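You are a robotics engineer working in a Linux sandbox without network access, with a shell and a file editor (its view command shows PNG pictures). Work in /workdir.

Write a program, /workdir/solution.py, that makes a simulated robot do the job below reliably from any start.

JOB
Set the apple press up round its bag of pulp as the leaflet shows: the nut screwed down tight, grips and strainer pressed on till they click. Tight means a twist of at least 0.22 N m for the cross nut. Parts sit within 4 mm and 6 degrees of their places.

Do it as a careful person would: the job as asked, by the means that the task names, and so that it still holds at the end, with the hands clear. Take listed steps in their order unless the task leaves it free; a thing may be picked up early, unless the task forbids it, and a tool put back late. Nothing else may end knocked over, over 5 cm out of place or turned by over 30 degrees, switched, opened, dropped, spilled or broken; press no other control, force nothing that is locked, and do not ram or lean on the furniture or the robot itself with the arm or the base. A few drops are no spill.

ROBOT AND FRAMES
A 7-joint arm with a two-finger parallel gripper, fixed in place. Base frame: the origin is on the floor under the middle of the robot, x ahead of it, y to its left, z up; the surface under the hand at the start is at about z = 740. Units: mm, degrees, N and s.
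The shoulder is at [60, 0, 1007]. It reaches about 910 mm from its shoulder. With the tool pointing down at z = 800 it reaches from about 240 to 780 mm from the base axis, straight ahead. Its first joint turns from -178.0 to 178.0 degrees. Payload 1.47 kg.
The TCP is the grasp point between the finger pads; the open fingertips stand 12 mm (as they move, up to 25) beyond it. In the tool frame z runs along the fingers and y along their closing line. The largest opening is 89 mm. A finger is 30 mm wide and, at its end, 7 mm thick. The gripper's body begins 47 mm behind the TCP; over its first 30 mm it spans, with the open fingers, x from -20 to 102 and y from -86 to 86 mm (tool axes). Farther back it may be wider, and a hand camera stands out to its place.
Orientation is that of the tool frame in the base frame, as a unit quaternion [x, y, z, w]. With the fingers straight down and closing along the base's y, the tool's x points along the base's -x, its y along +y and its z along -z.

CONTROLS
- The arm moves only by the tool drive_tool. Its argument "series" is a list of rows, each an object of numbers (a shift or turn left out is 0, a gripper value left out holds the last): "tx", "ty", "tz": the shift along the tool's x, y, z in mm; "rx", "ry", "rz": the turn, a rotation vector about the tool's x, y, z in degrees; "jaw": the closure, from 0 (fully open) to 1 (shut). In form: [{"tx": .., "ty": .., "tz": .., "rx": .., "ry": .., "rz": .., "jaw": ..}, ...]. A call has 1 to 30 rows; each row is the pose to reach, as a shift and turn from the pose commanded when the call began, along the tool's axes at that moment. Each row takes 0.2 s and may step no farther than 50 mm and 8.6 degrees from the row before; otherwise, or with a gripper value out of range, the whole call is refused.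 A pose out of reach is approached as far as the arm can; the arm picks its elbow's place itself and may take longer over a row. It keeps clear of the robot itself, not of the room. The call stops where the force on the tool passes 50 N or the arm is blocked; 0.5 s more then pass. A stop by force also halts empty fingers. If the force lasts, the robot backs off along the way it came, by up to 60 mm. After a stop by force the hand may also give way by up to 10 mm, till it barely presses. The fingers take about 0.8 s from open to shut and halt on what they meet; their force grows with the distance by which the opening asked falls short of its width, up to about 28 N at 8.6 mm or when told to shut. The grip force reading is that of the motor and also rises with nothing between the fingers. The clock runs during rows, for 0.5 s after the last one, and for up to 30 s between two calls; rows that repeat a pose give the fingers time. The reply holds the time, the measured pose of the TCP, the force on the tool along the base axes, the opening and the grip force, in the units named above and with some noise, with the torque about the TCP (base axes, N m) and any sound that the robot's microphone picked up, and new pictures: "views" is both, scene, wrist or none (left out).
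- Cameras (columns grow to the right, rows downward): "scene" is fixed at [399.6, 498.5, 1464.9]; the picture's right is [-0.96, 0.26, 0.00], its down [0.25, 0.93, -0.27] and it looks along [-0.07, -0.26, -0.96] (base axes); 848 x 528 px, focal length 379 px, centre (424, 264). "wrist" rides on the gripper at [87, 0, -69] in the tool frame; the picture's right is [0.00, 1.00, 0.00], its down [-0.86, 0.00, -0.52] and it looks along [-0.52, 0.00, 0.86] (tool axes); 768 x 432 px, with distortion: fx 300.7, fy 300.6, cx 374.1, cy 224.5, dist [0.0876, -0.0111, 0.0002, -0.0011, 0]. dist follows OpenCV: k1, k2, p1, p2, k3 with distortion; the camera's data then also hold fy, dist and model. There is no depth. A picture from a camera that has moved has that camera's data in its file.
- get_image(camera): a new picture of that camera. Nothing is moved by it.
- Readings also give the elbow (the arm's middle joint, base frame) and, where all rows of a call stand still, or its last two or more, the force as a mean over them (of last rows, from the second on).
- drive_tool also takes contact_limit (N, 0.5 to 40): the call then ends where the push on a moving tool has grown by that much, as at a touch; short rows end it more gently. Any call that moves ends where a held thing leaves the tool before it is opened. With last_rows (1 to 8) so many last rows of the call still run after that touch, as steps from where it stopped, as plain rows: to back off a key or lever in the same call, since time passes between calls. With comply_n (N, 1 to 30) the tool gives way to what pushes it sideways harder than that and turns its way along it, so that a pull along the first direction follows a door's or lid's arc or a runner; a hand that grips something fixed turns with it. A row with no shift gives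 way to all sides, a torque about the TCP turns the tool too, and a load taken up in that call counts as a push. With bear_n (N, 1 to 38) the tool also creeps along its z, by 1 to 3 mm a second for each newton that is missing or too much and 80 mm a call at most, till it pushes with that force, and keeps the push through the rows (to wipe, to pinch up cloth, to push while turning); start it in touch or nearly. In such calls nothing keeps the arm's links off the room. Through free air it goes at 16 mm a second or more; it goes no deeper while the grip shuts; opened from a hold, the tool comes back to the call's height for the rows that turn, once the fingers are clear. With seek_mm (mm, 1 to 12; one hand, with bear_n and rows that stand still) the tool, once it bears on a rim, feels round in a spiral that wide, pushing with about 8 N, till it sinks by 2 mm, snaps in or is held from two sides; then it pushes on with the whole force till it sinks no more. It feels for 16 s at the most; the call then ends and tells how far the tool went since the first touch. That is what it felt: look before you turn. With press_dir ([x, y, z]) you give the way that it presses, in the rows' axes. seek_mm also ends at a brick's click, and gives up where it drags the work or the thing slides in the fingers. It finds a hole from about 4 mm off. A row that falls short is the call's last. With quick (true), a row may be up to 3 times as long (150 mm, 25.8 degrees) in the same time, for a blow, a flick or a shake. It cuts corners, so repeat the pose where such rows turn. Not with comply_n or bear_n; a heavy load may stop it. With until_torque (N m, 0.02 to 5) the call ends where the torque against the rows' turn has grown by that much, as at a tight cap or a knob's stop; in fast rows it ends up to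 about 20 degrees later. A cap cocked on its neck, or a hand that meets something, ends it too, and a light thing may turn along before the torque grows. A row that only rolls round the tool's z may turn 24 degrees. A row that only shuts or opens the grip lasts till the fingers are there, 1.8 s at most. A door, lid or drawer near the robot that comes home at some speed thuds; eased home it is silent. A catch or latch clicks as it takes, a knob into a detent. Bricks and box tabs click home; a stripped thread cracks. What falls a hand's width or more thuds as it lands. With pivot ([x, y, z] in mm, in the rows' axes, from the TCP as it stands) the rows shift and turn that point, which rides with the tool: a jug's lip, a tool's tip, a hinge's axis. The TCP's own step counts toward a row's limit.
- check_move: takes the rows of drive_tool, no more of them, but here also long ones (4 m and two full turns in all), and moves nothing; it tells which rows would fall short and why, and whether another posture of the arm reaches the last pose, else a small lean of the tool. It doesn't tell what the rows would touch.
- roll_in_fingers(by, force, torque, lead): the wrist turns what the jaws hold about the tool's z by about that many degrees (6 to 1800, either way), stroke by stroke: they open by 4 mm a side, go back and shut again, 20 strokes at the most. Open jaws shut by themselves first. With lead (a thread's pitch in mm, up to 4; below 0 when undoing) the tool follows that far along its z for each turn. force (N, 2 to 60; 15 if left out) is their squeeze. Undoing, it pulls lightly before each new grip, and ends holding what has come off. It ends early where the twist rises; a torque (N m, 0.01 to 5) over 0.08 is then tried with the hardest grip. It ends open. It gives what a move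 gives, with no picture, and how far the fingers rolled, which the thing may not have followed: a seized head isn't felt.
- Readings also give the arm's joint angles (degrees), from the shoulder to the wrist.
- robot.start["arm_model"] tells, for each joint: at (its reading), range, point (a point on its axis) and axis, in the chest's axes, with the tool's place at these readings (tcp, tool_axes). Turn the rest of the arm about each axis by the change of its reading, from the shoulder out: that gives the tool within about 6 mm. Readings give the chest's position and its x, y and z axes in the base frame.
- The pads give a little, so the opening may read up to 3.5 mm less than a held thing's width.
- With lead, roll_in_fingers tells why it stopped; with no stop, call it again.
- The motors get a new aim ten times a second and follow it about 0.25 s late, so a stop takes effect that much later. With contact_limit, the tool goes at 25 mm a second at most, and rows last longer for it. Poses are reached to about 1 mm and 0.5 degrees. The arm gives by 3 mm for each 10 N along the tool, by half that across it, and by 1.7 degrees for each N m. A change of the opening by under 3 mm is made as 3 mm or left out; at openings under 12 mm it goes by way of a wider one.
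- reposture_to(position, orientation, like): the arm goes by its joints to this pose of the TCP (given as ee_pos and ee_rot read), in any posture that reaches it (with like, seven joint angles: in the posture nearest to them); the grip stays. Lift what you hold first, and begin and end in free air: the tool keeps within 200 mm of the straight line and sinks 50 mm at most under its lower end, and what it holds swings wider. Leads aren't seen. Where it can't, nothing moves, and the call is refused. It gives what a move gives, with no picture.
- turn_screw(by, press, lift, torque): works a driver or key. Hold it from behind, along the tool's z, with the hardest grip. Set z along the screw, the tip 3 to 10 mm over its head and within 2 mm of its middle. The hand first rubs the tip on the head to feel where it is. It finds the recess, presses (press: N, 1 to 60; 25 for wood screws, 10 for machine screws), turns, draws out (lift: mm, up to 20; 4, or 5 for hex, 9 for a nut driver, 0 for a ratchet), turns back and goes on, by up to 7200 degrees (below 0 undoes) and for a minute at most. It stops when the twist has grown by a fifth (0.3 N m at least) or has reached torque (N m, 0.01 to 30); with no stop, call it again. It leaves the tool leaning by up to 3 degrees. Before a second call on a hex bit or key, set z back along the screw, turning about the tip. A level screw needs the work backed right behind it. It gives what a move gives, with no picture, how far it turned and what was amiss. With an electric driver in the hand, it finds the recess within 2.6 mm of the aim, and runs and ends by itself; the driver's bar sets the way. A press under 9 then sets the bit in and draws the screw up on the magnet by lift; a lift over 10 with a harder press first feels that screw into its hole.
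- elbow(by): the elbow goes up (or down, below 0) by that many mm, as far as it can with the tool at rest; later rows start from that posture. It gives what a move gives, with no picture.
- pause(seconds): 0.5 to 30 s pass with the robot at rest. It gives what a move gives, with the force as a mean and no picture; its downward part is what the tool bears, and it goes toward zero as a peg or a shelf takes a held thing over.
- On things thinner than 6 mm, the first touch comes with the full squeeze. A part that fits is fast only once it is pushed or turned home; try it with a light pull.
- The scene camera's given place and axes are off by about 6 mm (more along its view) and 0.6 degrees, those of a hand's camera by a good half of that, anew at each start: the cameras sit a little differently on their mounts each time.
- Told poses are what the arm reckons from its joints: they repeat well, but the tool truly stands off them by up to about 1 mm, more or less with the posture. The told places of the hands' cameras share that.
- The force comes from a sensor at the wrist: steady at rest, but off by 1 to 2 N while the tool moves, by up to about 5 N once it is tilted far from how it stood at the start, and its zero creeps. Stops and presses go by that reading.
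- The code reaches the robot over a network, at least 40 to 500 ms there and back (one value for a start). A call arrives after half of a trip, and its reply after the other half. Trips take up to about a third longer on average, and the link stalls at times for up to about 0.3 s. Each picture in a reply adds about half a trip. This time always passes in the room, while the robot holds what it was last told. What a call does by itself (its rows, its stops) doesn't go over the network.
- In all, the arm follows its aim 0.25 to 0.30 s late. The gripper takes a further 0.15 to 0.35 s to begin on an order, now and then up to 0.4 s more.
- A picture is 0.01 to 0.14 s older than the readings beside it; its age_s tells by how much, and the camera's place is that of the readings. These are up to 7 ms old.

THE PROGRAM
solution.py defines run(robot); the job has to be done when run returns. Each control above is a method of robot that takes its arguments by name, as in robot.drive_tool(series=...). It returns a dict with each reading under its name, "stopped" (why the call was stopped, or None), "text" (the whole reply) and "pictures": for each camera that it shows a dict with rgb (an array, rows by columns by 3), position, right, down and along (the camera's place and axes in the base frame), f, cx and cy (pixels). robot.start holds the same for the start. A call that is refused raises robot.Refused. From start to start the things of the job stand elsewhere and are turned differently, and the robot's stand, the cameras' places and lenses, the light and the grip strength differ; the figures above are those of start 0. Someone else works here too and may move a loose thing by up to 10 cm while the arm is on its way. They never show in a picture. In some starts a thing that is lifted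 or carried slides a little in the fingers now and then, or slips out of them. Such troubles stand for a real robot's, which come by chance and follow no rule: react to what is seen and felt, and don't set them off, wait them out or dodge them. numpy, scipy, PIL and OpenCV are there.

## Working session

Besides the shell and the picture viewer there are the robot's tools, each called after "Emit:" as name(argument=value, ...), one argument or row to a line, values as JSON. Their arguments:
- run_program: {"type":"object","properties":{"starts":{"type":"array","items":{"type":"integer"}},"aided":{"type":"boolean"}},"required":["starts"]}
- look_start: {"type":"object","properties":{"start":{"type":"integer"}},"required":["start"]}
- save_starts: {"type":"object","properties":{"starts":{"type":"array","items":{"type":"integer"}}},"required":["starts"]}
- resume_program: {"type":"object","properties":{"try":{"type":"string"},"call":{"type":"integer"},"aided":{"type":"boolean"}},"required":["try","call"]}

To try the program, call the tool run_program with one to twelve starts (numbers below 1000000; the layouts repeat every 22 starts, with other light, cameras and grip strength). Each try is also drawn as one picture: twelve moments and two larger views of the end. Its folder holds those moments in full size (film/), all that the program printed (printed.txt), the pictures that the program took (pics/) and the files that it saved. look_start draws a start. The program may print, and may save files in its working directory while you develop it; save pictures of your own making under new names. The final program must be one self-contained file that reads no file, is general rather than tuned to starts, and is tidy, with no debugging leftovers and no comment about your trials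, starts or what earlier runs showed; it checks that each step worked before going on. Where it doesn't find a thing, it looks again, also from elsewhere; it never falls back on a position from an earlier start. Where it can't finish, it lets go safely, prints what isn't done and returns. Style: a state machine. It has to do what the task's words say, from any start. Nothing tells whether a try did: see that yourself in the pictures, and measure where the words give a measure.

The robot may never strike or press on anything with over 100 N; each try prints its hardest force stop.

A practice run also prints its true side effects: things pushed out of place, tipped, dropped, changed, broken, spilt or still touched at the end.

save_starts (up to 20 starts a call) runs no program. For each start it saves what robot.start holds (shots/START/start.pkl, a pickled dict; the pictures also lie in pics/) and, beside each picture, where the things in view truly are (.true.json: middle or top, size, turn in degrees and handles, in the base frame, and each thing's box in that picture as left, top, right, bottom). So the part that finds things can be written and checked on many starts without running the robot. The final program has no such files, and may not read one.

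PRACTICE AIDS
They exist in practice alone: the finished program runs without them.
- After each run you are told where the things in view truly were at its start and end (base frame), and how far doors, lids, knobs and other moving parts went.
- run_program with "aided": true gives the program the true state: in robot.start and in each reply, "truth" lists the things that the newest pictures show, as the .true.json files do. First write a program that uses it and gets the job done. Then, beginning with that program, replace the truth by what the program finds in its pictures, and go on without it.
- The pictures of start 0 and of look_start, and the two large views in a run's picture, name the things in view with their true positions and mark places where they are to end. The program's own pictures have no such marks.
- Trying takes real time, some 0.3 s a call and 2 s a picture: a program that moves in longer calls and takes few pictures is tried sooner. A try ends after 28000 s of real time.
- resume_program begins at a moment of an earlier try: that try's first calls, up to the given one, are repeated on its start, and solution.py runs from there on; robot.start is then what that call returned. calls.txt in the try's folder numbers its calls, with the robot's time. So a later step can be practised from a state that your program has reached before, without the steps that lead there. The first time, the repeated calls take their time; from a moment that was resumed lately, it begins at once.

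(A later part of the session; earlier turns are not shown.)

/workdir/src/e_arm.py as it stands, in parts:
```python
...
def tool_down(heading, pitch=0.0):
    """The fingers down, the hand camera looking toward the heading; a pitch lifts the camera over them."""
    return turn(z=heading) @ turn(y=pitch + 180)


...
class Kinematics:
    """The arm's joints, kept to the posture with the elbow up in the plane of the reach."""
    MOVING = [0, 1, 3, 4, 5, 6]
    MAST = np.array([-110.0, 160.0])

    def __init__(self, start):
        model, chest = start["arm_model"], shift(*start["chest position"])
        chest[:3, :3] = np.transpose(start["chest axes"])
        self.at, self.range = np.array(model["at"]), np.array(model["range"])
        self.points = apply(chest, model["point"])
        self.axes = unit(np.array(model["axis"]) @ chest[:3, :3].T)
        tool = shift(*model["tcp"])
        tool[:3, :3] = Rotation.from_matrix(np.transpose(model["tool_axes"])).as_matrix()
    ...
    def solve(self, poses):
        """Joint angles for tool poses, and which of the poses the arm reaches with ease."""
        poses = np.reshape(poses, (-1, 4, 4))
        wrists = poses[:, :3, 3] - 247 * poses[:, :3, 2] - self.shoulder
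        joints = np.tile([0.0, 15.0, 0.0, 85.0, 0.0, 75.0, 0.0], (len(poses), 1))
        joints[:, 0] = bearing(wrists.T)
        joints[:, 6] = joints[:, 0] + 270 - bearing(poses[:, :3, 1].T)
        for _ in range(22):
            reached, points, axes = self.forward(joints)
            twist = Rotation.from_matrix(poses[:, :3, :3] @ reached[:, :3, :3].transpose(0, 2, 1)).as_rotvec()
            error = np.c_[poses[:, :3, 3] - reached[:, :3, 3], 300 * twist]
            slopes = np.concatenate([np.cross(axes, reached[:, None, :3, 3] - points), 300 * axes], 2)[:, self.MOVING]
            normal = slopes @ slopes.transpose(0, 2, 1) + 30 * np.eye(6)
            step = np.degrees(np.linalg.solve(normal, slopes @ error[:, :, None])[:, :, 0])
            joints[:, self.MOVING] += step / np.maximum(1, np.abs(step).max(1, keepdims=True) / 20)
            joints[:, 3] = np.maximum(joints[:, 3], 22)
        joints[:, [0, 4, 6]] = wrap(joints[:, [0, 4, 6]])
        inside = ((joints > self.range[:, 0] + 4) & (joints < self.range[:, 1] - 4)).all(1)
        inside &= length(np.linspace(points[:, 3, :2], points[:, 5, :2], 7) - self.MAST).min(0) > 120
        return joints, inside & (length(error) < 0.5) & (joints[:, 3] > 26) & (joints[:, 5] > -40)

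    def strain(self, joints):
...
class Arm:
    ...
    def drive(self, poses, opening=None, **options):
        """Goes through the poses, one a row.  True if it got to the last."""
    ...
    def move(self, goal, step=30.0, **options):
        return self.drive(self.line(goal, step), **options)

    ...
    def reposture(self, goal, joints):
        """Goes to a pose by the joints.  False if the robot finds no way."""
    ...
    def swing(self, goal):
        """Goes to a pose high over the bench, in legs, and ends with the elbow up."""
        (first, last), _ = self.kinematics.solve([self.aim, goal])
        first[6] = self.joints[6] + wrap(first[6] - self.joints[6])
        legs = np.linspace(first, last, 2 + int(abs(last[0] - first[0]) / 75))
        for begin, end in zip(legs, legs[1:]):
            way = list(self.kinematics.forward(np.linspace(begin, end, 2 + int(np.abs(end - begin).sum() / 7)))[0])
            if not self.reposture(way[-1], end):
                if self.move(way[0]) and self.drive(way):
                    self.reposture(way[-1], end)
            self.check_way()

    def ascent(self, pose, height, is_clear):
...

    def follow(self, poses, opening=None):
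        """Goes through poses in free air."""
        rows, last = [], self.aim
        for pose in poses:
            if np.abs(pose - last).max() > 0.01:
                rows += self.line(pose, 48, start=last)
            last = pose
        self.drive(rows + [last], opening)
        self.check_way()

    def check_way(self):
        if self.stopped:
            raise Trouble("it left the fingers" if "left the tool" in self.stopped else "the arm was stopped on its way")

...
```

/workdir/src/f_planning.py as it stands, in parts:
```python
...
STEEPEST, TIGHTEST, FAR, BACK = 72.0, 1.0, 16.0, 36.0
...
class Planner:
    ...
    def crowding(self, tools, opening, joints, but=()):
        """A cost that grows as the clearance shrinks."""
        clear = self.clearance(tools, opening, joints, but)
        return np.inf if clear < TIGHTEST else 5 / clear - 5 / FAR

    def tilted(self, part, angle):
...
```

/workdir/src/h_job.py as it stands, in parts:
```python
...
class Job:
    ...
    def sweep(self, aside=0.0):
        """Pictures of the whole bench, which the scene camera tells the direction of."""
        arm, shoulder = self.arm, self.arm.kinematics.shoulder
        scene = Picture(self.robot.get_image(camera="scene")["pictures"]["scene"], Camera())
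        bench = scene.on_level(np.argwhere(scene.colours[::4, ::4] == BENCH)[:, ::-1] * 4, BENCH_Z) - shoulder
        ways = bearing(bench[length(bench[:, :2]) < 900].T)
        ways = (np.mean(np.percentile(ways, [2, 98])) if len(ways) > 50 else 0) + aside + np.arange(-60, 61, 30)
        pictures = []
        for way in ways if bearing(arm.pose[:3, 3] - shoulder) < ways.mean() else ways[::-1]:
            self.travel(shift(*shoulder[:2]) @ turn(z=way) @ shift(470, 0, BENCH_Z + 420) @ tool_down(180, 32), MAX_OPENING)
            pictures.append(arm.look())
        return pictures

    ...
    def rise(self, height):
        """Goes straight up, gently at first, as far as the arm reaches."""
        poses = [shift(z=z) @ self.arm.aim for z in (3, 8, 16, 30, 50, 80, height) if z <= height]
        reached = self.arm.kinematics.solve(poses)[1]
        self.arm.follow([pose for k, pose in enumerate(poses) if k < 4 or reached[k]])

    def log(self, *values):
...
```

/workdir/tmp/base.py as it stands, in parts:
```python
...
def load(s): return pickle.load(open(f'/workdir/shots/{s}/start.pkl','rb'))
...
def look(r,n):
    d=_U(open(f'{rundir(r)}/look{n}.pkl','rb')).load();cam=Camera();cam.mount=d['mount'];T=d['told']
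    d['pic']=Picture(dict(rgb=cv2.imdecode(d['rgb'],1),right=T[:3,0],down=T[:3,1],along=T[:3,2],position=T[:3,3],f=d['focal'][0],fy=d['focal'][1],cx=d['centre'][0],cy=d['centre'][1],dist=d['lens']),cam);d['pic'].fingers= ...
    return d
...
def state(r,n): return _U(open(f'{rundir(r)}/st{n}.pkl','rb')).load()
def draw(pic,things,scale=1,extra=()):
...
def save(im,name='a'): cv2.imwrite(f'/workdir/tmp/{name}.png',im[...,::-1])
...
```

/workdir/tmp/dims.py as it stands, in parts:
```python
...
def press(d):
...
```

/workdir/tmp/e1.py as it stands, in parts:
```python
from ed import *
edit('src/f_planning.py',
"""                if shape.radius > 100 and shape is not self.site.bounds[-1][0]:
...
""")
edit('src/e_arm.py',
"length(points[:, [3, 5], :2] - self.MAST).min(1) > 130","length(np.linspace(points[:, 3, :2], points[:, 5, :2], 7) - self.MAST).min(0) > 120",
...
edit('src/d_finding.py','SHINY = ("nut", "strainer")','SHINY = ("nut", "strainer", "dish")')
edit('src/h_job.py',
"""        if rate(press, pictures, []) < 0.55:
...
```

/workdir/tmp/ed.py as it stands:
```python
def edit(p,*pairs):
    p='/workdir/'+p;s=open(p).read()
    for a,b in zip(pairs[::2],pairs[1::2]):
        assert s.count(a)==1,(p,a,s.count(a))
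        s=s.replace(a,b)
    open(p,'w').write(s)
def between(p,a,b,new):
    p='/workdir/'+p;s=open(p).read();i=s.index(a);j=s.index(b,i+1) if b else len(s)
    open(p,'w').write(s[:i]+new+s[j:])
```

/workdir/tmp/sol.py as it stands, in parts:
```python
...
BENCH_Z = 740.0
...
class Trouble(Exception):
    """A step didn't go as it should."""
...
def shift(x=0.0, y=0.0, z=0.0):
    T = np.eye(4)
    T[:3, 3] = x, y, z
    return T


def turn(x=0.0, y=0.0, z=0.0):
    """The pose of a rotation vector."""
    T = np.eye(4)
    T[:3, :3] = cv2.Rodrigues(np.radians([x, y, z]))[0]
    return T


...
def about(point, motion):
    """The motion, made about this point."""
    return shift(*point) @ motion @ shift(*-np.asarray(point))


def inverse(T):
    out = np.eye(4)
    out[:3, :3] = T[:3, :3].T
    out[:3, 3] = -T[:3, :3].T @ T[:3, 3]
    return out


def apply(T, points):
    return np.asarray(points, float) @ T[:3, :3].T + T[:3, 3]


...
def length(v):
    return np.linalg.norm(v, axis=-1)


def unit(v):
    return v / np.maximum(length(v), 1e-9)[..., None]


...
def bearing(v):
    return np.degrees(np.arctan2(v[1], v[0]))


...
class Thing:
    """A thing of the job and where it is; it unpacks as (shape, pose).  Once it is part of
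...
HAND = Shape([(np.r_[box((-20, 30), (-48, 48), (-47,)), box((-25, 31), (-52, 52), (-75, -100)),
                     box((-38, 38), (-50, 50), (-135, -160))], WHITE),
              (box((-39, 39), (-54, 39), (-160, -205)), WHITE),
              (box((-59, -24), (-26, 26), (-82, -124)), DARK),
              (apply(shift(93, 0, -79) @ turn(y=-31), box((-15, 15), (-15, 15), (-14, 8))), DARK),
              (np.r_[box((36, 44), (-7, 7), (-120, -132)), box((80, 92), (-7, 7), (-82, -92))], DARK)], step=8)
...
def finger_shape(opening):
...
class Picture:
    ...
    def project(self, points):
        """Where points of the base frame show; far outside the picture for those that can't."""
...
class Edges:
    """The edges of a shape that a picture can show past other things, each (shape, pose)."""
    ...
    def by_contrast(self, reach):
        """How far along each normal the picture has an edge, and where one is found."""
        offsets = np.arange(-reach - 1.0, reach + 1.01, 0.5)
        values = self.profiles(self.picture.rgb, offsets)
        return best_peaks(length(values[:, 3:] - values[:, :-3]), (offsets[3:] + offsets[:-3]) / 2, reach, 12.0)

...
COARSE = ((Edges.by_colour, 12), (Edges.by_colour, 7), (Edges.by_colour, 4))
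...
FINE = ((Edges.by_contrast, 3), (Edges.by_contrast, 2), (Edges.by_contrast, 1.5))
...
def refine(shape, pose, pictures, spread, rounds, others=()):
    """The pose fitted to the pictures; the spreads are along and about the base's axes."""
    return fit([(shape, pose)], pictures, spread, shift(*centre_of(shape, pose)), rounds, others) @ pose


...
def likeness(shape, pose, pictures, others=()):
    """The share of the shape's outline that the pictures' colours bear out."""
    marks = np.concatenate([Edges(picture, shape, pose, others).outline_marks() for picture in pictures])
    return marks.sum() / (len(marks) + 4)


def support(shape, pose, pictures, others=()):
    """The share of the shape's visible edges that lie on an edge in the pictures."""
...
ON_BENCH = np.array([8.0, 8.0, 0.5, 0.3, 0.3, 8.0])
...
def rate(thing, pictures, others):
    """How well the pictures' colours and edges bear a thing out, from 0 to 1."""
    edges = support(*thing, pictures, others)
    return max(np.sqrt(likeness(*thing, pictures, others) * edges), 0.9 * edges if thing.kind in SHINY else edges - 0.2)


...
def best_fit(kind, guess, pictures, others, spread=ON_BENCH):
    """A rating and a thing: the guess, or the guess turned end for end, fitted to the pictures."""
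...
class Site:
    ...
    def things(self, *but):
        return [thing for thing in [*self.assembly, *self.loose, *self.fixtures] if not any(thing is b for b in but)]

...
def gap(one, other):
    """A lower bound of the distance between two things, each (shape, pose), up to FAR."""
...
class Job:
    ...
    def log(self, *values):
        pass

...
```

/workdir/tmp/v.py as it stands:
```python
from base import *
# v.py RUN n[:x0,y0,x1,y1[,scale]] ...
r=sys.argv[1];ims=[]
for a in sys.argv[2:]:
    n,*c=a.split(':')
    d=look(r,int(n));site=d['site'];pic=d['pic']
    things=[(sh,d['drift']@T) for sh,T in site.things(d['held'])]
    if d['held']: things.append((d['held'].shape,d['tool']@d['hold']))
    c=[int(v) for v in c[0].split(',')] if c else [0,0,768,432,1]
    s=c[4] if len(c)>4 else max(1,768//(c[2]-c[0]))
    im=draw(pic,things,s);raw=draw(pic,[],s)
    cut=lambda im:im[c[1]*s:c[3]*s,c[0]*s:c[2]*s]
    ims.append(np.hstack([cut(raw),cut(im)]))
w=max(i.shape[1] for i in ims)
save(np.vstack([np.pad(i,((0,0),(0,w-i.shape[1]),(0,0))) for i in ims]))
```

```bash
cd /workdir/tmp; python3 - <<'E'
from ed import *
edit('src/e_arm.py',
'''        inside &= length(np.linspace(points[:, 3, :2], points[:, 5, :2], 7) - self.MAST).min(0) > 120
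        return joints, inside & (length(error) < 0.5) & (joints[:, 3] > 26) & (joints[:, 5] > -40)
''','''        chain = np.array([*np.linspace(points[:, 3], points[:, 5], 6), points[:, 6], reached[:, :3, 3]])
        inside &= (length(chain[..., :2] - self.MAST).T > self.MAST_ROOM).all(1)
        return joints, inside & (length(error) < 0.5) & (joints[:, [1, 3, 5]] > [-65, 26, -40]).all(1)

    def can_follow(self, poses):
        """Whether the arm reaches all the poses of a short way in one posture."""
        joints, reached = self.solve(poses)
        return reached.all() and np.ptp(joints, axis=0).max() < 150
''',
'''    MAST = np.array([-110.0, 160.0])
''','''    MAST, MAST_ROOM = np.array([-110.0, 160.0]), [120] * 5 + [142] * 3
''',
'''            if not self.reposture(way[-1], end):
                if self.move(way[0]) and self.drive(way):
                    self.reposture(way[-1], end)
            self.check_way()
''','''            if not self.reposture(way[-1], end) and self.move(way[0]) and self.drive(way):
                self.reposture(way[-1], end)
            self.check_way()
        if np.abs(self.joints - last)[[2, 6]].max() > 40:
            raise Trouble("the arm is in an awkward posture")
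''')
edit('src/f_planning.py',
'''        return np.inf if clear < TIGHTEST else 5 / clear - 5 / FAR
''','''        if clear < TIGHTEST or len(tools) > 1 and not self.kinematics.can_follow(tools):
            return np.inf
        return 5 / clear - 5 / FAR
''')
edit('src/h_job.py',
'''        ways = (np.mean(np.percentile(ways, [2, 98])) if len(ways) > 50 else 0) + aside + np.arange(-60, 61, 30)
''','''        middle = (np.mean(np.percentile(ways, [2, 98])) if len(ways) > 50 else 0) + aside
        ways = np.minimum(middle + np.arange(-60, 61, 30), 104 - np.arange(40, -1, -10))
''',
'''        self.arm.follow([pose for k, pose in enumerate(poses) if k < 4 or reached[k]])
''','''        self.arm.follow([pose for k, pose in enumerate(poses) if k < 4 or reached[k]], or_short=True)
''')
edit('src/e_arm.py',
'''    def follow(self, poses, opening=None):
        """Goes through poses in free air."""''','''    def follow(self, poses, opening=None, or_short=False):
        """Goes through poses in free air; where that will do, only as far as the arm reaches."""''',
'''        self.drive(rows + [last], opening)
        self.check_way()
''','''        self.drive(rows + [last], opening)
        if not (or_short and self.stopped == "out of reach"):
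            self.check_way()
''')
E
cat > t1.py <<'E'
from base import *
K=Kinematics(load(0))
for b in (90,100,104,110,115): print(b,K.solve(shift(*K.shoulder[:2])@turn(z=b)@shift(470,0,BENCH_Z+420)@tool_down(180,32)))
E
python3 t1.py; cd ..; ./lg 027_start78 480 520 500; cd tmp;  (OMP_NUM_THREADS=1 python3 tp.py 0 18 $(seq 0 21) > tp_all.txt 2>&1 &)
```

```text
90 (array([[ 89.99, -24.68,   0.  , 121.88,   0.01,  50.81,  -0.  ]]), array([ True]))
100 (array([[ 99.99, -24.68,   0.  , 121.88,   0.01,  50.81,  -0.  ]]), array([ True]))
104 (array([[103.99, -24.68,   0.  , 121.88,   0.01,  50.81,  -0.  ]]), array([ True]))
110 (array([[109.99, -24.68,   0.  , 121.88,   0.01,  50.81,  -0.  ]]), array([False]))
115 (array([[114.99, -24.68,   0.  , 121.88,   0.01,  50.81,  -0.  ]]), array([False]))

inspect #491: | look 492 | press [-1.0 0.5 -1.4 0.1 -0.0 0.2] | placed 0.64 [-1.2 0.2 0.4 0.2 0.0 -0.0]
plan #492: | plan grip fit it 3.14 [747.9 15.5 752.3] [3.8 -0.0 25.6] [0.94 -0.34]
approach #492: | look 496 | seen 0.82 [0.24 0.17 0.01]
grasp #496: | grasp 24.00 24.00 [-0.79 -0.04 0.22 0.20 -0.07 0.19] [-1.00 0.50 0.40]
lift #501: | lifted 24.00 [-1.00 0.30 0.10] [-0.01 -0.12 0.04] | look 504 | hold 0.73 0 [0.59 0.05 0.56 -0.04 0.53 -0.08]
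line_up #507: | look 508 | hold 0.71 0 [0.73 0.10 0.55 -0.06 0.23 -0.10] | press [0.47 0.43 0.02 0.02 -0.06 0.14] | frame [0.8 -0.8 260.4 0.1 0.3 146.8] [0.15 0.04 -0.00 -0.00 0.00 0.03]
lower #511: | lowered 0 23.29 True [0.00 0.00] | pushed 23.29 [-1.3 -0.6 3.4] | look 515 | hold 0.71 0 [0.76 0.07 0.57 -0.06 0.30 -0.18] | press [0.65 0.43 0.12 0.04 -0.05 0.11] | frame [0.7 -0.8 260.4 0.1 0.3 146.8] [0.05 0.06 -0.00 -0.00 0.00 0.03] | lowered 1 23.57 True [0.00 0.00] | pushed 23.47 [-0.7 0.1 3.4] | look 522 | hold 0.72 0 [0.81 0.07 0.50 -0.06 0.26 -0.19] | press [0.51 0.35 -0.04 0.03 -0.04 0.10] | frame [0.7 -0.8 260.4 0.1 0.3 146.8] [0.04 0.01 -0.00 0.00 -0.00 -0.02] | lowered
```

```bash
cd /workdir/tmp; cat > t1.py <<'E'
from base import *
# all approach looks at lying grips
import re
ims=[]
for rd in sorted(glob.glob('/workdir/runs/02[4-7]*')):
    r=rd.split('/')[-1]
    if not os.path.exists(rd+'/log.txt'): continue
    L=open(rd+'/log.txt').read()
    for m in re.finditer(r'plan grip [^\n]*\napproach[^\n]*\n(?: +REFUSED[^\n]*\n)* +look (\d+)\n +seen (\S+)',L):
        n=int(m.group(1))
        try: d=look(r,n)
        except Exception as e: continue
        part=d['move'].part;pic=d['pic'];others=d['site'].things(part)
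        if abs(part.pose[2,2])>.7: continue
        _,t=best_fit('grip',part.pose,[pic],others)
        out=[];tiles=[]
        for flip in (0,180):
            pose=refine(part.shape,about(t.centre,turn(z=flip))@part.pose,[pic],ON_BENCH,COARSE+FINE,others)
            e=Edges(pic,part.shape,pose,others);off,f=e.by_contrast(2)
            facing=-pose[:3,2]@unit(pic.pose[:3,3]-pose[:3,3])
            out+= [rate(Thing('grip',pose),[pic],others),support(part.shape,pose,[pic],others),likeness(part.shape,pose,[pic],others),(f*np.exp(-(off/1.2)**2)).sum(),facing]
            c=pic.project(t.centre).astype(int);im=np.pad(draw(pic,[(part.shape,pose)],2),((200,200),(200,200),(0,0)))
            tiles.append(im[2*c[1]+120:2*c[1]+280,2*c[0]+120:2*c[0]+280])
        print(r,n,np.array(out[:5]),np.array(out[5:]));ims.append(np.hstack(tiles))
while len(ims)%4: ims.append(ims[0]*0)
save(np.vstack([np.hstack(ims[i:i+4]) for i in range(0,len(ims),4)]))
E
OMP_NUM_THREADS=1 python3 t1.py
```

```text
026_start66 442 [ 0.88  0.93  0.84 82.36 -0.38] [ 0.68  0.63  0.74 79.48  0.24]
026_start66 479 [ 0.91  0.93  0.88 82.84 -0.38] [ 0.71  0.64  0.79 80.87  0.24]
026_start68 509 [ 0.9   0.93  0.87 82.51 -0.62] [ 0.7   0.59  0.82 71.58  0.49]
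026_start68 550 [ 0.65  0.65  0.65 58.16  0.  ] [ 0.87  0.89  0.85 75.3  -0.18]
026_start68 554 [ 0.88  0.91  0.86 78.83 -0.23] [ 0.7   0.67  0.74 59.26  0.06]
026_start68 576 [ 0.91  0.94  0.89 83.23 -0.68] [ 0.75  0.67  0.85 80.54  0.57]
026_start69 425 [ 0.89  0.92  0.86 81.61 -0.38] [ 0.7   0.63  0.77 80.74  0.25]
026_start69 469 [ 0.9   0.92  0.88 81.49 -0.39] [ 0.7   0.63  0.78 79.51  0.25]
026_start70 448 [ 0.91  0.94  0.88 83.46 -0.39] [ 0.74  0.68  0.79 86.77  0.25]
026_start70 510 [ 0.91  0.92  0.9  82.01 -0.68] [ 0.75  0.66  0.87 79.34  0.57]
026_start74 446 [ 0.9   0.9   0.91 79.78 -0.67] [ 0.77  0.65  0.92 78.38  0.56]
026_start74 486 [ 0.86  0.89  0.82 79.62 -0.41] [ 0.63  0.55  0.73 70.1   0.25]
026_start74 508 [ 0.91  0.92  0.89 76.68 -0.69] [ 0.77  0.66  0.9  80.3   0.59]
026_start75 543 [ 0.87  0.9   0.86 79.66 -0.38] [ 0.68  0.61  0.75 78.77  0.24]
026_start75 582 [ 0.89  0.91  0.87 81.16 -0.49] [ 0.69  0.61  0.77 77.95  0.34]
026_start76 458 [ 0.92  0.92  0.91 77.05 -0.8 ] [ 0.7   0.55  0.9  67.11  0.73]
026_start76 496 [ 0.87  0.9   0.84 76.21 -0.09] [ 0.7   0.7   0.71 59.53 -0.09]
026_start77 427 [ 0.89  0.88  0.9  78.51 -0.65] [ 0.73  0.61  0.89 73.26  0.53]
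026_start77 469 [ 0.88  0.86  0.9  76.88 -0.65] [ 0.73  0.61  0.87 73.45  0.53]
027_start67 462 [ 0.92  0.94  0.9  83.65 -0.66] [ 0.71  0.59  0.86 70.88  0.55]
027_start67 499 [ 0.92  0.94  0.9  83.28 -0.69] [ 0.77  0.67  0.89 80.7   0.58]
027_start78 496 [ 0.82  0.77  0.87 68.86 -0.69] [ 0.82  0.75  0.89 90.84  0.58]
027_start79 671 [ 0.92  0.94  0.9  83.65 -0.65] [ 0.73  0.61  0.86 73.68  0.53]
027_start79 710 [ 0.87  0.92  0.82 81.88  0.08] [ 0.67  0.58  0.77 50.77 -0.25]
027_start80 445 [ 0.91  0.94  0.89 83.34 -0.67] [ 0.74  0.64  0.86 76.99  0.55]
027_start80 485 [ 0.91  0.93  0.89 82.68 -0.61] [ 0.73  0.62  0.85 74.93  0.48]
027_start81 424 [ 0.91  0.92  0.89 82.16 -0.37] [ 0.7   0.61  0.8  78.65  0.23]
027_start81 464 [ 0.9   0.92  0.88 81.8   0.03] [ 0.69  0.59  0.81 51.34 -0.21]
027_start82 449 [ 0.87  0.9   0.84 79.16 -0.3 ] [ 0.68  0.65  0.71 57.9   0.15]
027_start82 494 [ 0.9   0.92  0.88 82.27 -0.68] [ 0.75  0.65  0.86 78.49  0.57]
027_start83 443 [ 0.9   0.92  0.88 82.14 -0.39] [ 0.73  0.64  0.82 82.83  0.25]
027_start83 489 [ 0.9   0.93  0.87 82.97 -0.39] [ 0.69  0.62  0.77 78.59  0.25]
027_start85 425 [ 0.9   0.91  0.88 81.25 -0.66] [ 0.75  0.63  0.9  75.9   0.56]
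027_start85 467 [ 0.87  0.87  0.87 77.77 -0.68] [ 0.68  0.54  0.85 64.95  0.57]
027_start86 615 [ 0.91  0.93  0.9  82.44 -0.65] [ 0.76  0.66  0.87 79.63  0.52]
027_start86 652 [ 0.9   0.94  0.87 83.24 -0.4 ] [ 0.69  0.62  0.77 78.42  0.26]
027_start87 426 [ 0.9   0.93  0.88 82.37 -0.41] [ 0.71  0.63  0.8  79.98  0.27]
027_start87 475 [ 0.89  0.94  0.85 83.26 -0.41] [ 0.69  0.62  0.77 79.01  0.28]
```

View /workdir/tmp/a.png

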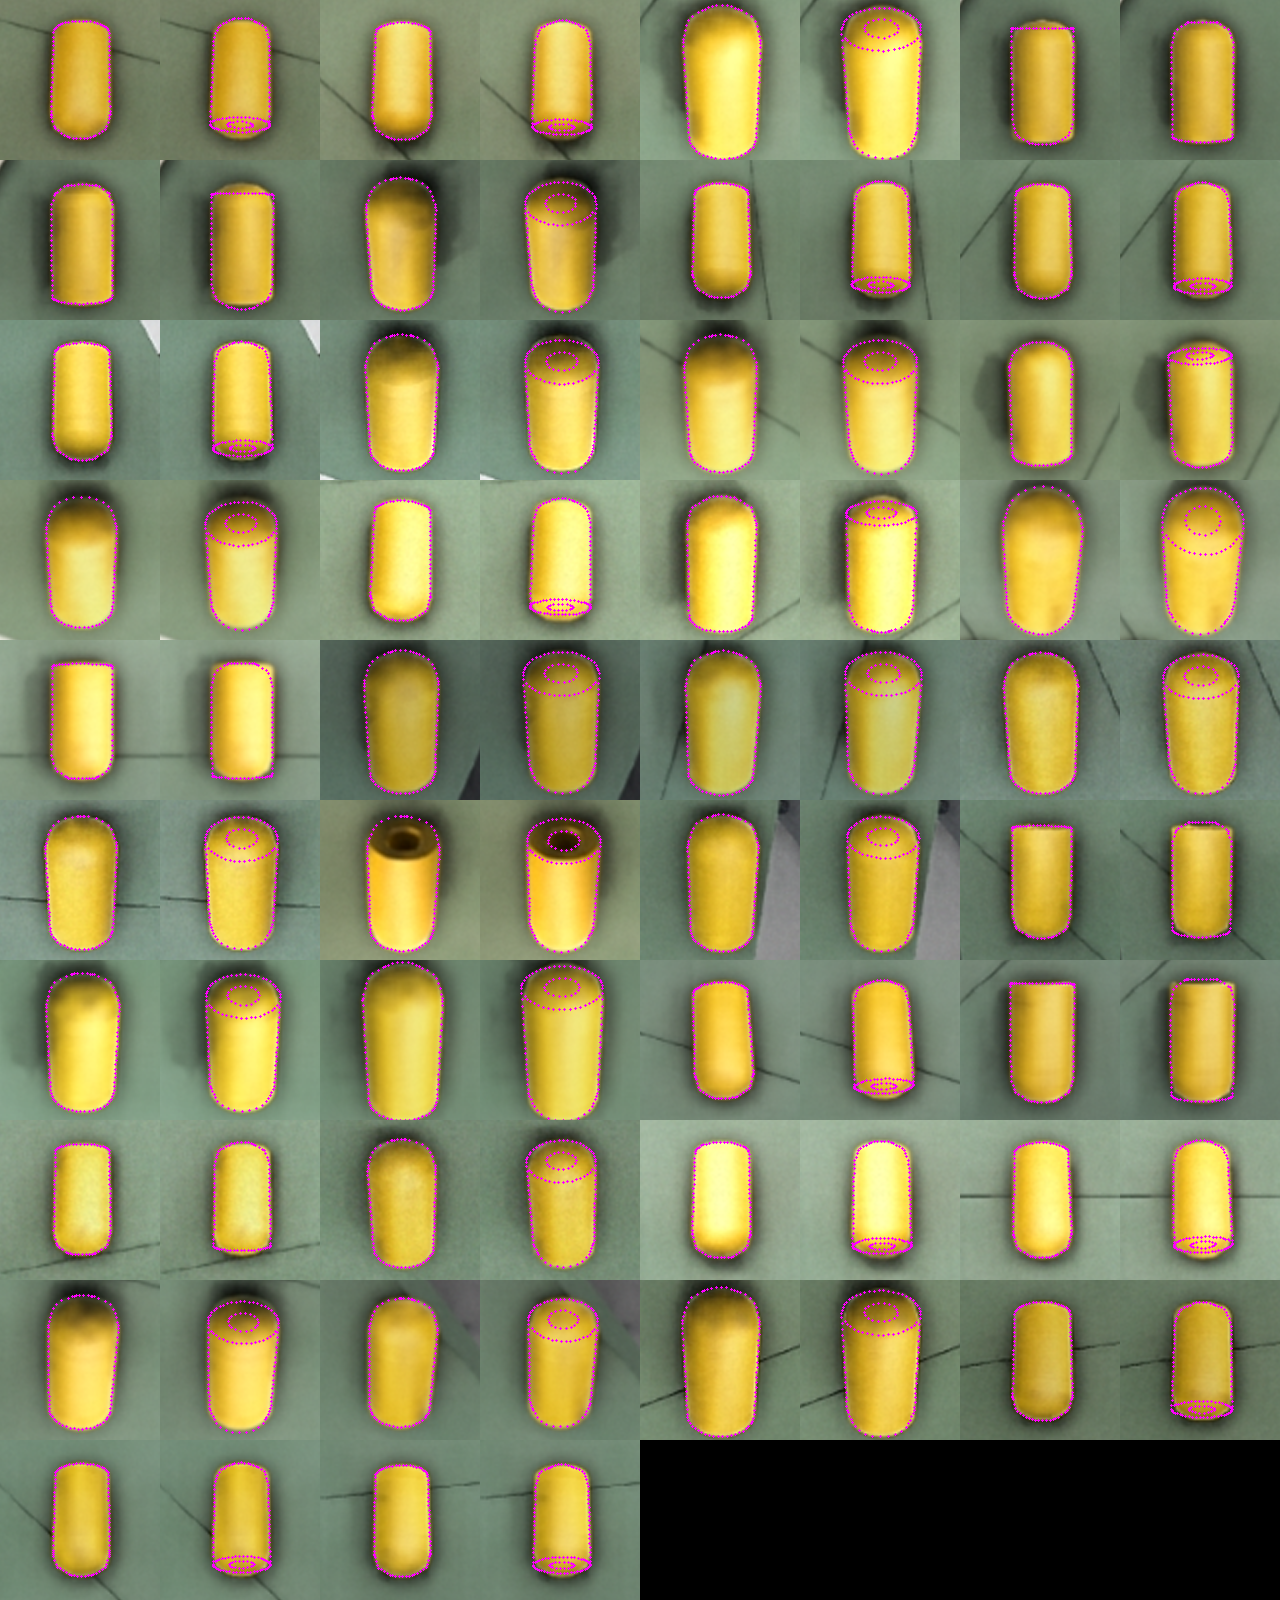

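```bash
cd /workdir; ./lg 027_start78 286 320 330; echo; ./lg 027_start79 373 405 330; echo;  ./lg 027_start86 340 372 330; echo; ./lg 027_start84 376 410 330
```

```text
inspect #287: | look 288 | press [-0.31 0.82 0.08 0.11 0.06 0.11] | placed 0.81 [-1.0 -0.3 -0.5 0.2 -1.9 -0.2]
plan #288: | plan block fit it 5.97 [493.6 211.1 752.8] [-19.3 0.0 12.1] [-0.17 -0.98]
approach #288: | look 292 | seen 0.83 [0.46 -0.46 -0.05]
grasp #292: | TROUBLE the fingers met something on the way down
search #298: | look 302 | look 306 | look 310 | searched []
plan #310: | plan block fit it 6.66 [471.4 121.7 752.7] [2.0 0.0 12.5] [-0.50 -0.87]
approach #310: | look 314 | seen 0.83 [0.14 -0.17 -0.11]
grasp #314: | grasp 22.00 22.00 [0.07 -0.87 -0.21 -0.01 -0.22 0.47] [-1.5 -0.3 0.4]
lift #320: | lifted 22.00 [-1.2 -0.2 -0.4] [0.05 -0.15 0.04] | look 323 | hold 0.65 0 [-0.24 0.07 0.59 0.10 0.07 0.12]


inspect #374: | look 375 | press [-0.02 -0.05 -0.19 0.01 -0.07 0.16] | placed 0.88 [-0.09 -0.45 -0.19 0.24 -0.18 -0.10]
plan #375: | plan block fit it 3.28 [579.5 -72.8 752.3] [38.0 0.0 12.0] [-0.00 -1.00]
approach #375: | look 379 | seen 0.83 [-0.30 0.36 0.02]
grasp #379: | TROUBLE the fingers met something on the way down
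search #386: | look 390 | look 394 | look 398 | searched []
plan #398: | plan block fit it 3.26 [610.6 -113.5 751.6] [-38.0 0.0 12.0] [-0.00 -1.00]
approach #398: | look 402 | seen 0.84 [0.10 0.10 0.08]
grasp #402: | grasp 21.90 22.00 [0.48 -0.34 0.43 -0.34 0.22 -0.25] [0.00 0.40 -0.80]


inspect #341: | look 342 | press [-0.35 0.28 -0.86 0.25 -0.14 0.19] | placed 0.84 [0.02 -0.33 0.98 0.03 -0.04 -0.09]
plan #342: | plan block fit it 2.89 [352.1 -59.7 751.7] [7.3 0.0 8.5] [-0.34 -0.94]
approach #342: | look 346 | seen 0.89 [-0.90 -0.07 0.01]
grasp #346: | TROUBLE the fingers met something on the way down
search #352: | look 356 | look 360 | look 364 | searched []
plan #364: | plan block fit it 2.91 [334.6 -181.2 751.8] [-7.3 0.0 8.5] [-0.34 -0.94]
approach #364: | look 368 | seen 0.83 [-0.71 -0.50 -0.02]
grasp #368: | grasp 22.10 22.00 [0.07 -0.30 0.16 0.14 0.03 0.05] [-0.10 0.00 -0.10]
lift #372: | lifted 22.10 [-0.20 -0.10 -0.80] [0.02 -0.02 -0.01] | look 375 | hold 0.85 0 [-0.54 0.12 0.12 -0.09 -0.41 0.10]


tip #376: | drive_tool.stops so far: 1, the hardest at 50 N | tipped 10.10 [-0.5 0.9 4.0] [-0.08 -0.37 0.10]
release #377: | drive_tool.stops so far: 1, the hardest at 50 N | drive_tool.stops so far: 1, the hardest at 50 N
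plan #379: | plan nut fit it 1.12 [281.3 260.0 758.9] [-0.0 0.0 4.0] [-0.00 -1.00]
approach #379: | drive_tool.stops so far: 1, the hardest at 50 N | reposture_to.stops so far: 1, the hardest at 50 N | drive_tool.stops so far: 1, the hardest at 50 N | drive_tool.stops so far: 1, the hardest at 50 N | look 383 | seen 0.66 [-0.60 -0.14 0.13]
grasp #383: | drive_tool.stops so far: 1, the hardest at 50 N | drive_tool.stops so far: 1, the hardest at 50 N | drive_tool.stops so far: 1, the hardest at 50 N | TROUBLE the fingers met something on the way down
recover #386: | pause.stops so far: 1, the hardest at 50 N | drive_tool.stops so far: 1, the hardest at 50 N | drive_tool.stops so far: 1, the hardest at 50 N
search #389: | drive_tool.stops so far: 1, the hardest at 50 N | reposture_to.stops so far: 1, the hardest at 50 N | drive_tool.stops so far: 1, the hardest at 50 N | drive_tool.stops so far: 1, the hardest at 50 N | look 393 | drive_tool.stops so far: 1, the hardest at 50 N | reposture_to.stops so far: 1, the hardest at 50 N | 
plan #401: | plan nut fit it 1.72 [253.0 212.6 759.3] [0.0 0.0 4.0] [-0.00 -1.00]
approach #401: | drive_tool.stops so far: 1, the hardest at 50 N | reposture_to.stops so far: 1, the hardest at 50 N | drive_tool.stops so far: 1, the hardest at 50 N | drive_tool.stops so far: 1, the hardest at 50 N | look 405 | seen 0.71 [0.17 0.37 0.10]
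grasp #405: | drive_tool.stops so far: 1, the hardest at 50 N | drive_tool.stops so far: 1, the hardest at 50 N | drive_tool.stops so far: 1, the hardest at 50 N | drive_tool.stops so far: 1, the hardest at 50 N | drive_tool.stops so far: 1, the hardest at 50 N | grasp 30.40 30.00 [-0.12 -0.15 -0.34 0.01 0.13 0.04] [0.2 -1.2 0.5
lift #410: | drive_tool.stops so far: 1, the hardest at 50 N | drive_tool.stops so far: 1, the hardest at 50 N | lifted 30.40 [0.6 -0.2 -2.5] [0.05 0.11 0.00] | drive_tool.stops so far: 1, the hardest at 50 N | look 413 | hold 0.72 0 [1.1 -0.3 -0.5 0.1 0.1 0.0]
```

```bash
cd /workdir; sed -i "s/^KNOWN={/KNOWN={'stops so far',/" dev/dbg.py; grep -v "stops so far" runs/027_start84/log.txt | grep -B14 -A12 "passed its limit" | cut -c1-260; cd tmp; cat > t1.py <<'E'
from base import *
for r,a,b in (('027_start78',292,310),('027_start79',379,398),('027_start86',346,364),('027_start84',383,401)):
    d=look(r,a);A=d['site'].loose;B=state(r,b)['d']['site'].loose
    p=d['move'].part
    print(r,'target',p.centre,d['move'].opening,d['move'].back,d['tool'][:3,3])
    for t in A:
        q=min([x for x in B if x.kind==t.kind],key=lambda x:length(x.centre-t.centre))
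        if length(q.centre-t.centre)>2.5: print('  ',t.kind,t.centre,[(x.centre,bearing(x.pose[:2,0])) for x in B if x.kind==t.kind and min(length(x.centre-y.centre) for y in A)>2.5],bearing(t.pose[:2,0]))
E
OMP_NUM_THREADS=1 python3 t1.py
```

```text
027_start78 target [493.56 211.14 752.8 ] 36.0 0.0 [516.6 236.6 890.7]
   block [493.56 211.14 752.8 ] [(array([525.81, 265.72, 752.67]), np.float64(-131.44907797380193))] -131.29993402043098
027_start79 target [579.54 -72.84 752.31] 36.0 0.0 [615.5 -82.3 890.5]
   block [579.54 -72.84 752.31] [(array([ 610.58, -113.55,  751.59]), np.float64(167.10814667530806))] -15.676973327980638
027_start86 target [352.14 -59.66 751.71] 36.0 0.0 [380.7 -82.2 889.6]
   block [352.14 -59.66 751.71] [(array([ 388.95, -103.58,  751.6 ]), np.float64(-37.317472156593894))] -38.00870952419116
027_start84 target [281.27 259.96 758.9 ] 44.0 0.0 [280.7 260.3 889.7]
   nut [281.27 259.96 758.9 ] [(array([253.02, 212.59, 759.27]), np.float64(102.9821742186537))] 98.67900049303262
```

```bash
cd /workdir; n=$(grep -n "stops so far" runs/027_start84/log.txt | head -1 | cut -d: -f1); sed -n "$((n-14)),$((n+8))p" runs/027_start84/log.txt | cut -c1-260; ./lg 027_start67 0 40 900; ./lg 027_start73 400 447 600; cat tmp/tp_all.txt
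```

```text
lower #291 t596 w912
   lowered 0 3.13 True [0.00 0.00]
   pushed 0.83 [-0.20 0.40 -0.10]
release #293 t602 w917
inspect #295 t604 w919
      look 296
   press [-0.05 0.25 -0.56 0.10 0.03 -0.10]
   placed 0.82 [0.25 -0.51 0.80 -0.02 0.44 -0.02]
plan #296 t605 w923
   plan block fit it 5.53 [313.3 -448.5 751.8] [28.0 0.0 12.0] [-0.00 -1.00]
approach #296 t605 w926
      look 300
   seen 0.81 [-0.29 0.52 -0.01]
grasp #300 t616 w933
      drive_tool.stops so far: 1, the hardest at 50 N
      drive_tool.stops so far: 1, the hardest at 50 N
      drive_tool.stops so far: 1, the hardest at 50 N
   grasp 22.00 22.00 [0.30 -0.60 -0.99 -0.19 0.13 0.40] [0.20 0.10 -0.20]
lift #306 t625 w939
      drive_tool.stops so far: 1, the hardest at 50 N
      drive_tool.stops so far: 1, the hardest at 50 N
   lifted 22.00 [0.60 -0.40 -0.20] [0.07 0.09 -0.01]
      drive_tool.stops so far: 1, the hardest at 50 N

survey #0: | look 4 | look 7 | look 10 | look 13 | look 16 | look 19 | look 23 | look 27 | look 31 | press rating 0.54 0.56 0.51 [450.0 376.8 739.9 0.0 0.0 49.7] [-2.3 -2.0 4.2 0.3 0.0 0.3] | TROUBLE the press isn't seen well
survey #31: | look 36 | look 39 | look 42 | look 45 | look 48 | look 52 | look 56 | look 60 | look 64 | press rating 0.71 0.69 0.73 [450.0 376.9 739.0 0.0 0.0 45.0] [-2.0 -2.0 4.3 0.3 -0.0 0.3] | survey [450.0 376.9 739.0 0.0 0.0 45.0] [-2.0 -2.0 4.3 0.3 -0.0 0.3] []

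plan #401: | plan block fit it 4.57 [547.5 33.1 799.1] [-4.0 0.0 5.6] [0.50 -0.87]
approach #401: | look 405 | seen 0.78 [0.7 -1.1 0.5]
grasp #405: | grasp 22.00 22.00 [0.62 -0.40 0.49 -0.09 -0.14 -0.04] [-0.4 -0.6 1.2]
lift #409: | lifted 22.00 [-0.10 -0.70 0.70] [0.19 -0.01 0.00] | look 412 | hold 0.75 0 [-0.3 0.1 -1.1 -0.0 0.1 0.2]
line_up #415: | look 416 | hold 0.86 0 [-0.1 0.0 -1.2 -0.1 -0.5 0.2] | press [0.02 0.25 0.66 -0.03 0.11 -0.01] | frame [-0.14 0.62 -0.00 0.00 0.00 0.21] [0.06 0.18 -0.00 0.00 0.00 0.27]
lower #417: | lowered 0 0.35 True [0.00 0.00]
inspect #420: | look 421 | press [0.64 0.42 0.65 0.05 -0.20 0.01] | placed 0.89 [0.29 -0.45 -0.15 -0.05 0.62 0.23]
plan #421: | plan thrust plate fit it 0.52 [691.1 115.5 752.7] [0.0 0.0 12.0] [-0.00 -1.00]
approach #421: | look 425 | seen 0.84 [-0.84 0.16 -0.27]
grasp #425: | grasp 33.50 33.60 [0.56 0.06 0.40 -0.16 0.03 -0.13] [0.40 -0.10 0.50]
lift #430: | lifted 33.50 [-0.3 -0.4 -1.6] [0.06 -0.05 -0.01] | look 433 | hold 0.86 0 [-0.65 0.13 -0.50 0.21 0.05 -0.03]
line_up #436: | look 437 | hold 0.83 0 [-0.53 0.12 -0.22 0.14 -0.00 -0.01] | press [-0.34 0.54 -0.11 0.12 0.15 -0.06] | frame [0.00 0.00 0.00 0.00 0.00 0.00] [0.00 0.00 0.00 0.00 0.00 0.00]
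lower #440: | lowered 0 0.44 True [0.00 0.00]
inspect #443: | look 444 | press [-0.50 0.77 -0.27 0.11 0.20 -0.04] | placed 0.83 [-0.14 -0.71 -0.02 -0.05 -0.02 -0.00]
plan #444: | TROUBLE no grasp fits
search #446: | look 450 | look 453 | look 456 | look 459 | REFUSED reposture_to it found no way there; nothing moved | drive_tool.out of reach, approached as far as the arm can: row 5 (row 5: the arm would meet the robot's body; short by 10.0 mm and 1.0 degrees) | TROUBLE the arm was stopped on its way
== 0 |gr f1|re f1|pi f1|pi f1|ha f3(30,30)|ha f3|bl f3|bl f3|bl f3|bl f4|bl f3|bl f3|th f1|nu s2 t4 f1|gr f0|gr f1|di f2|st f2
```

```bash
cd /workdir; sed -n '296,310p' runs/027_start84/calls.txt; cd tmp; cat > t1.py <<'E'
from base import *
K=Kinematics(load(0))
d=look('027_start84',300);m=d['move'];site=d['site'];T=m.part.pose@m.pick
print(T[:3,3],T[:3,2],K.solve(T))
for t in site.things(m.part)+site.bounds:
    g=[gap((finger_shape(m.opening),T),t),gap((HAND,T),t)]
    if min(g)<16: print(getattr(t,'kind','fix'),g)
print(apply(inverse(site.press.pose),T[:3,3]),site.low,site.high)
E
OMP_NUM_THREADS=1 python3 t1.py; python3 v.py 027_start84 300 309
```

```text
296 605.4 s drive_tool
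297 609.3 s drive_tool
298 613.2 s reposture_to
299 615.3 s drive_tool
300 616.1 s drive_tool
301 618.0 s drive_tool
302 619.0 s drive_tool
303 620.0 s drive_tool
304 622.8 s drive_tool
305 623.6 s drive_tool
306 625.0 s drive_tool
307 626.1 s drive_tool
308 628.4 s drive_tool
309 629.2 s drive_tool
310 631.7 s drive_tool
[ 341.25 -450.32  776.63] [-0. -0. -1.] (array([[-58.01,  27.34,   0.  , 114.15,  -0.03,  38.49, -54.2 ]]), array([ True]))
block [np.float32(1.7474518), 16.0]
[-144.84 -397.92   37.63] [-295. -601.] [404. 596.]
```

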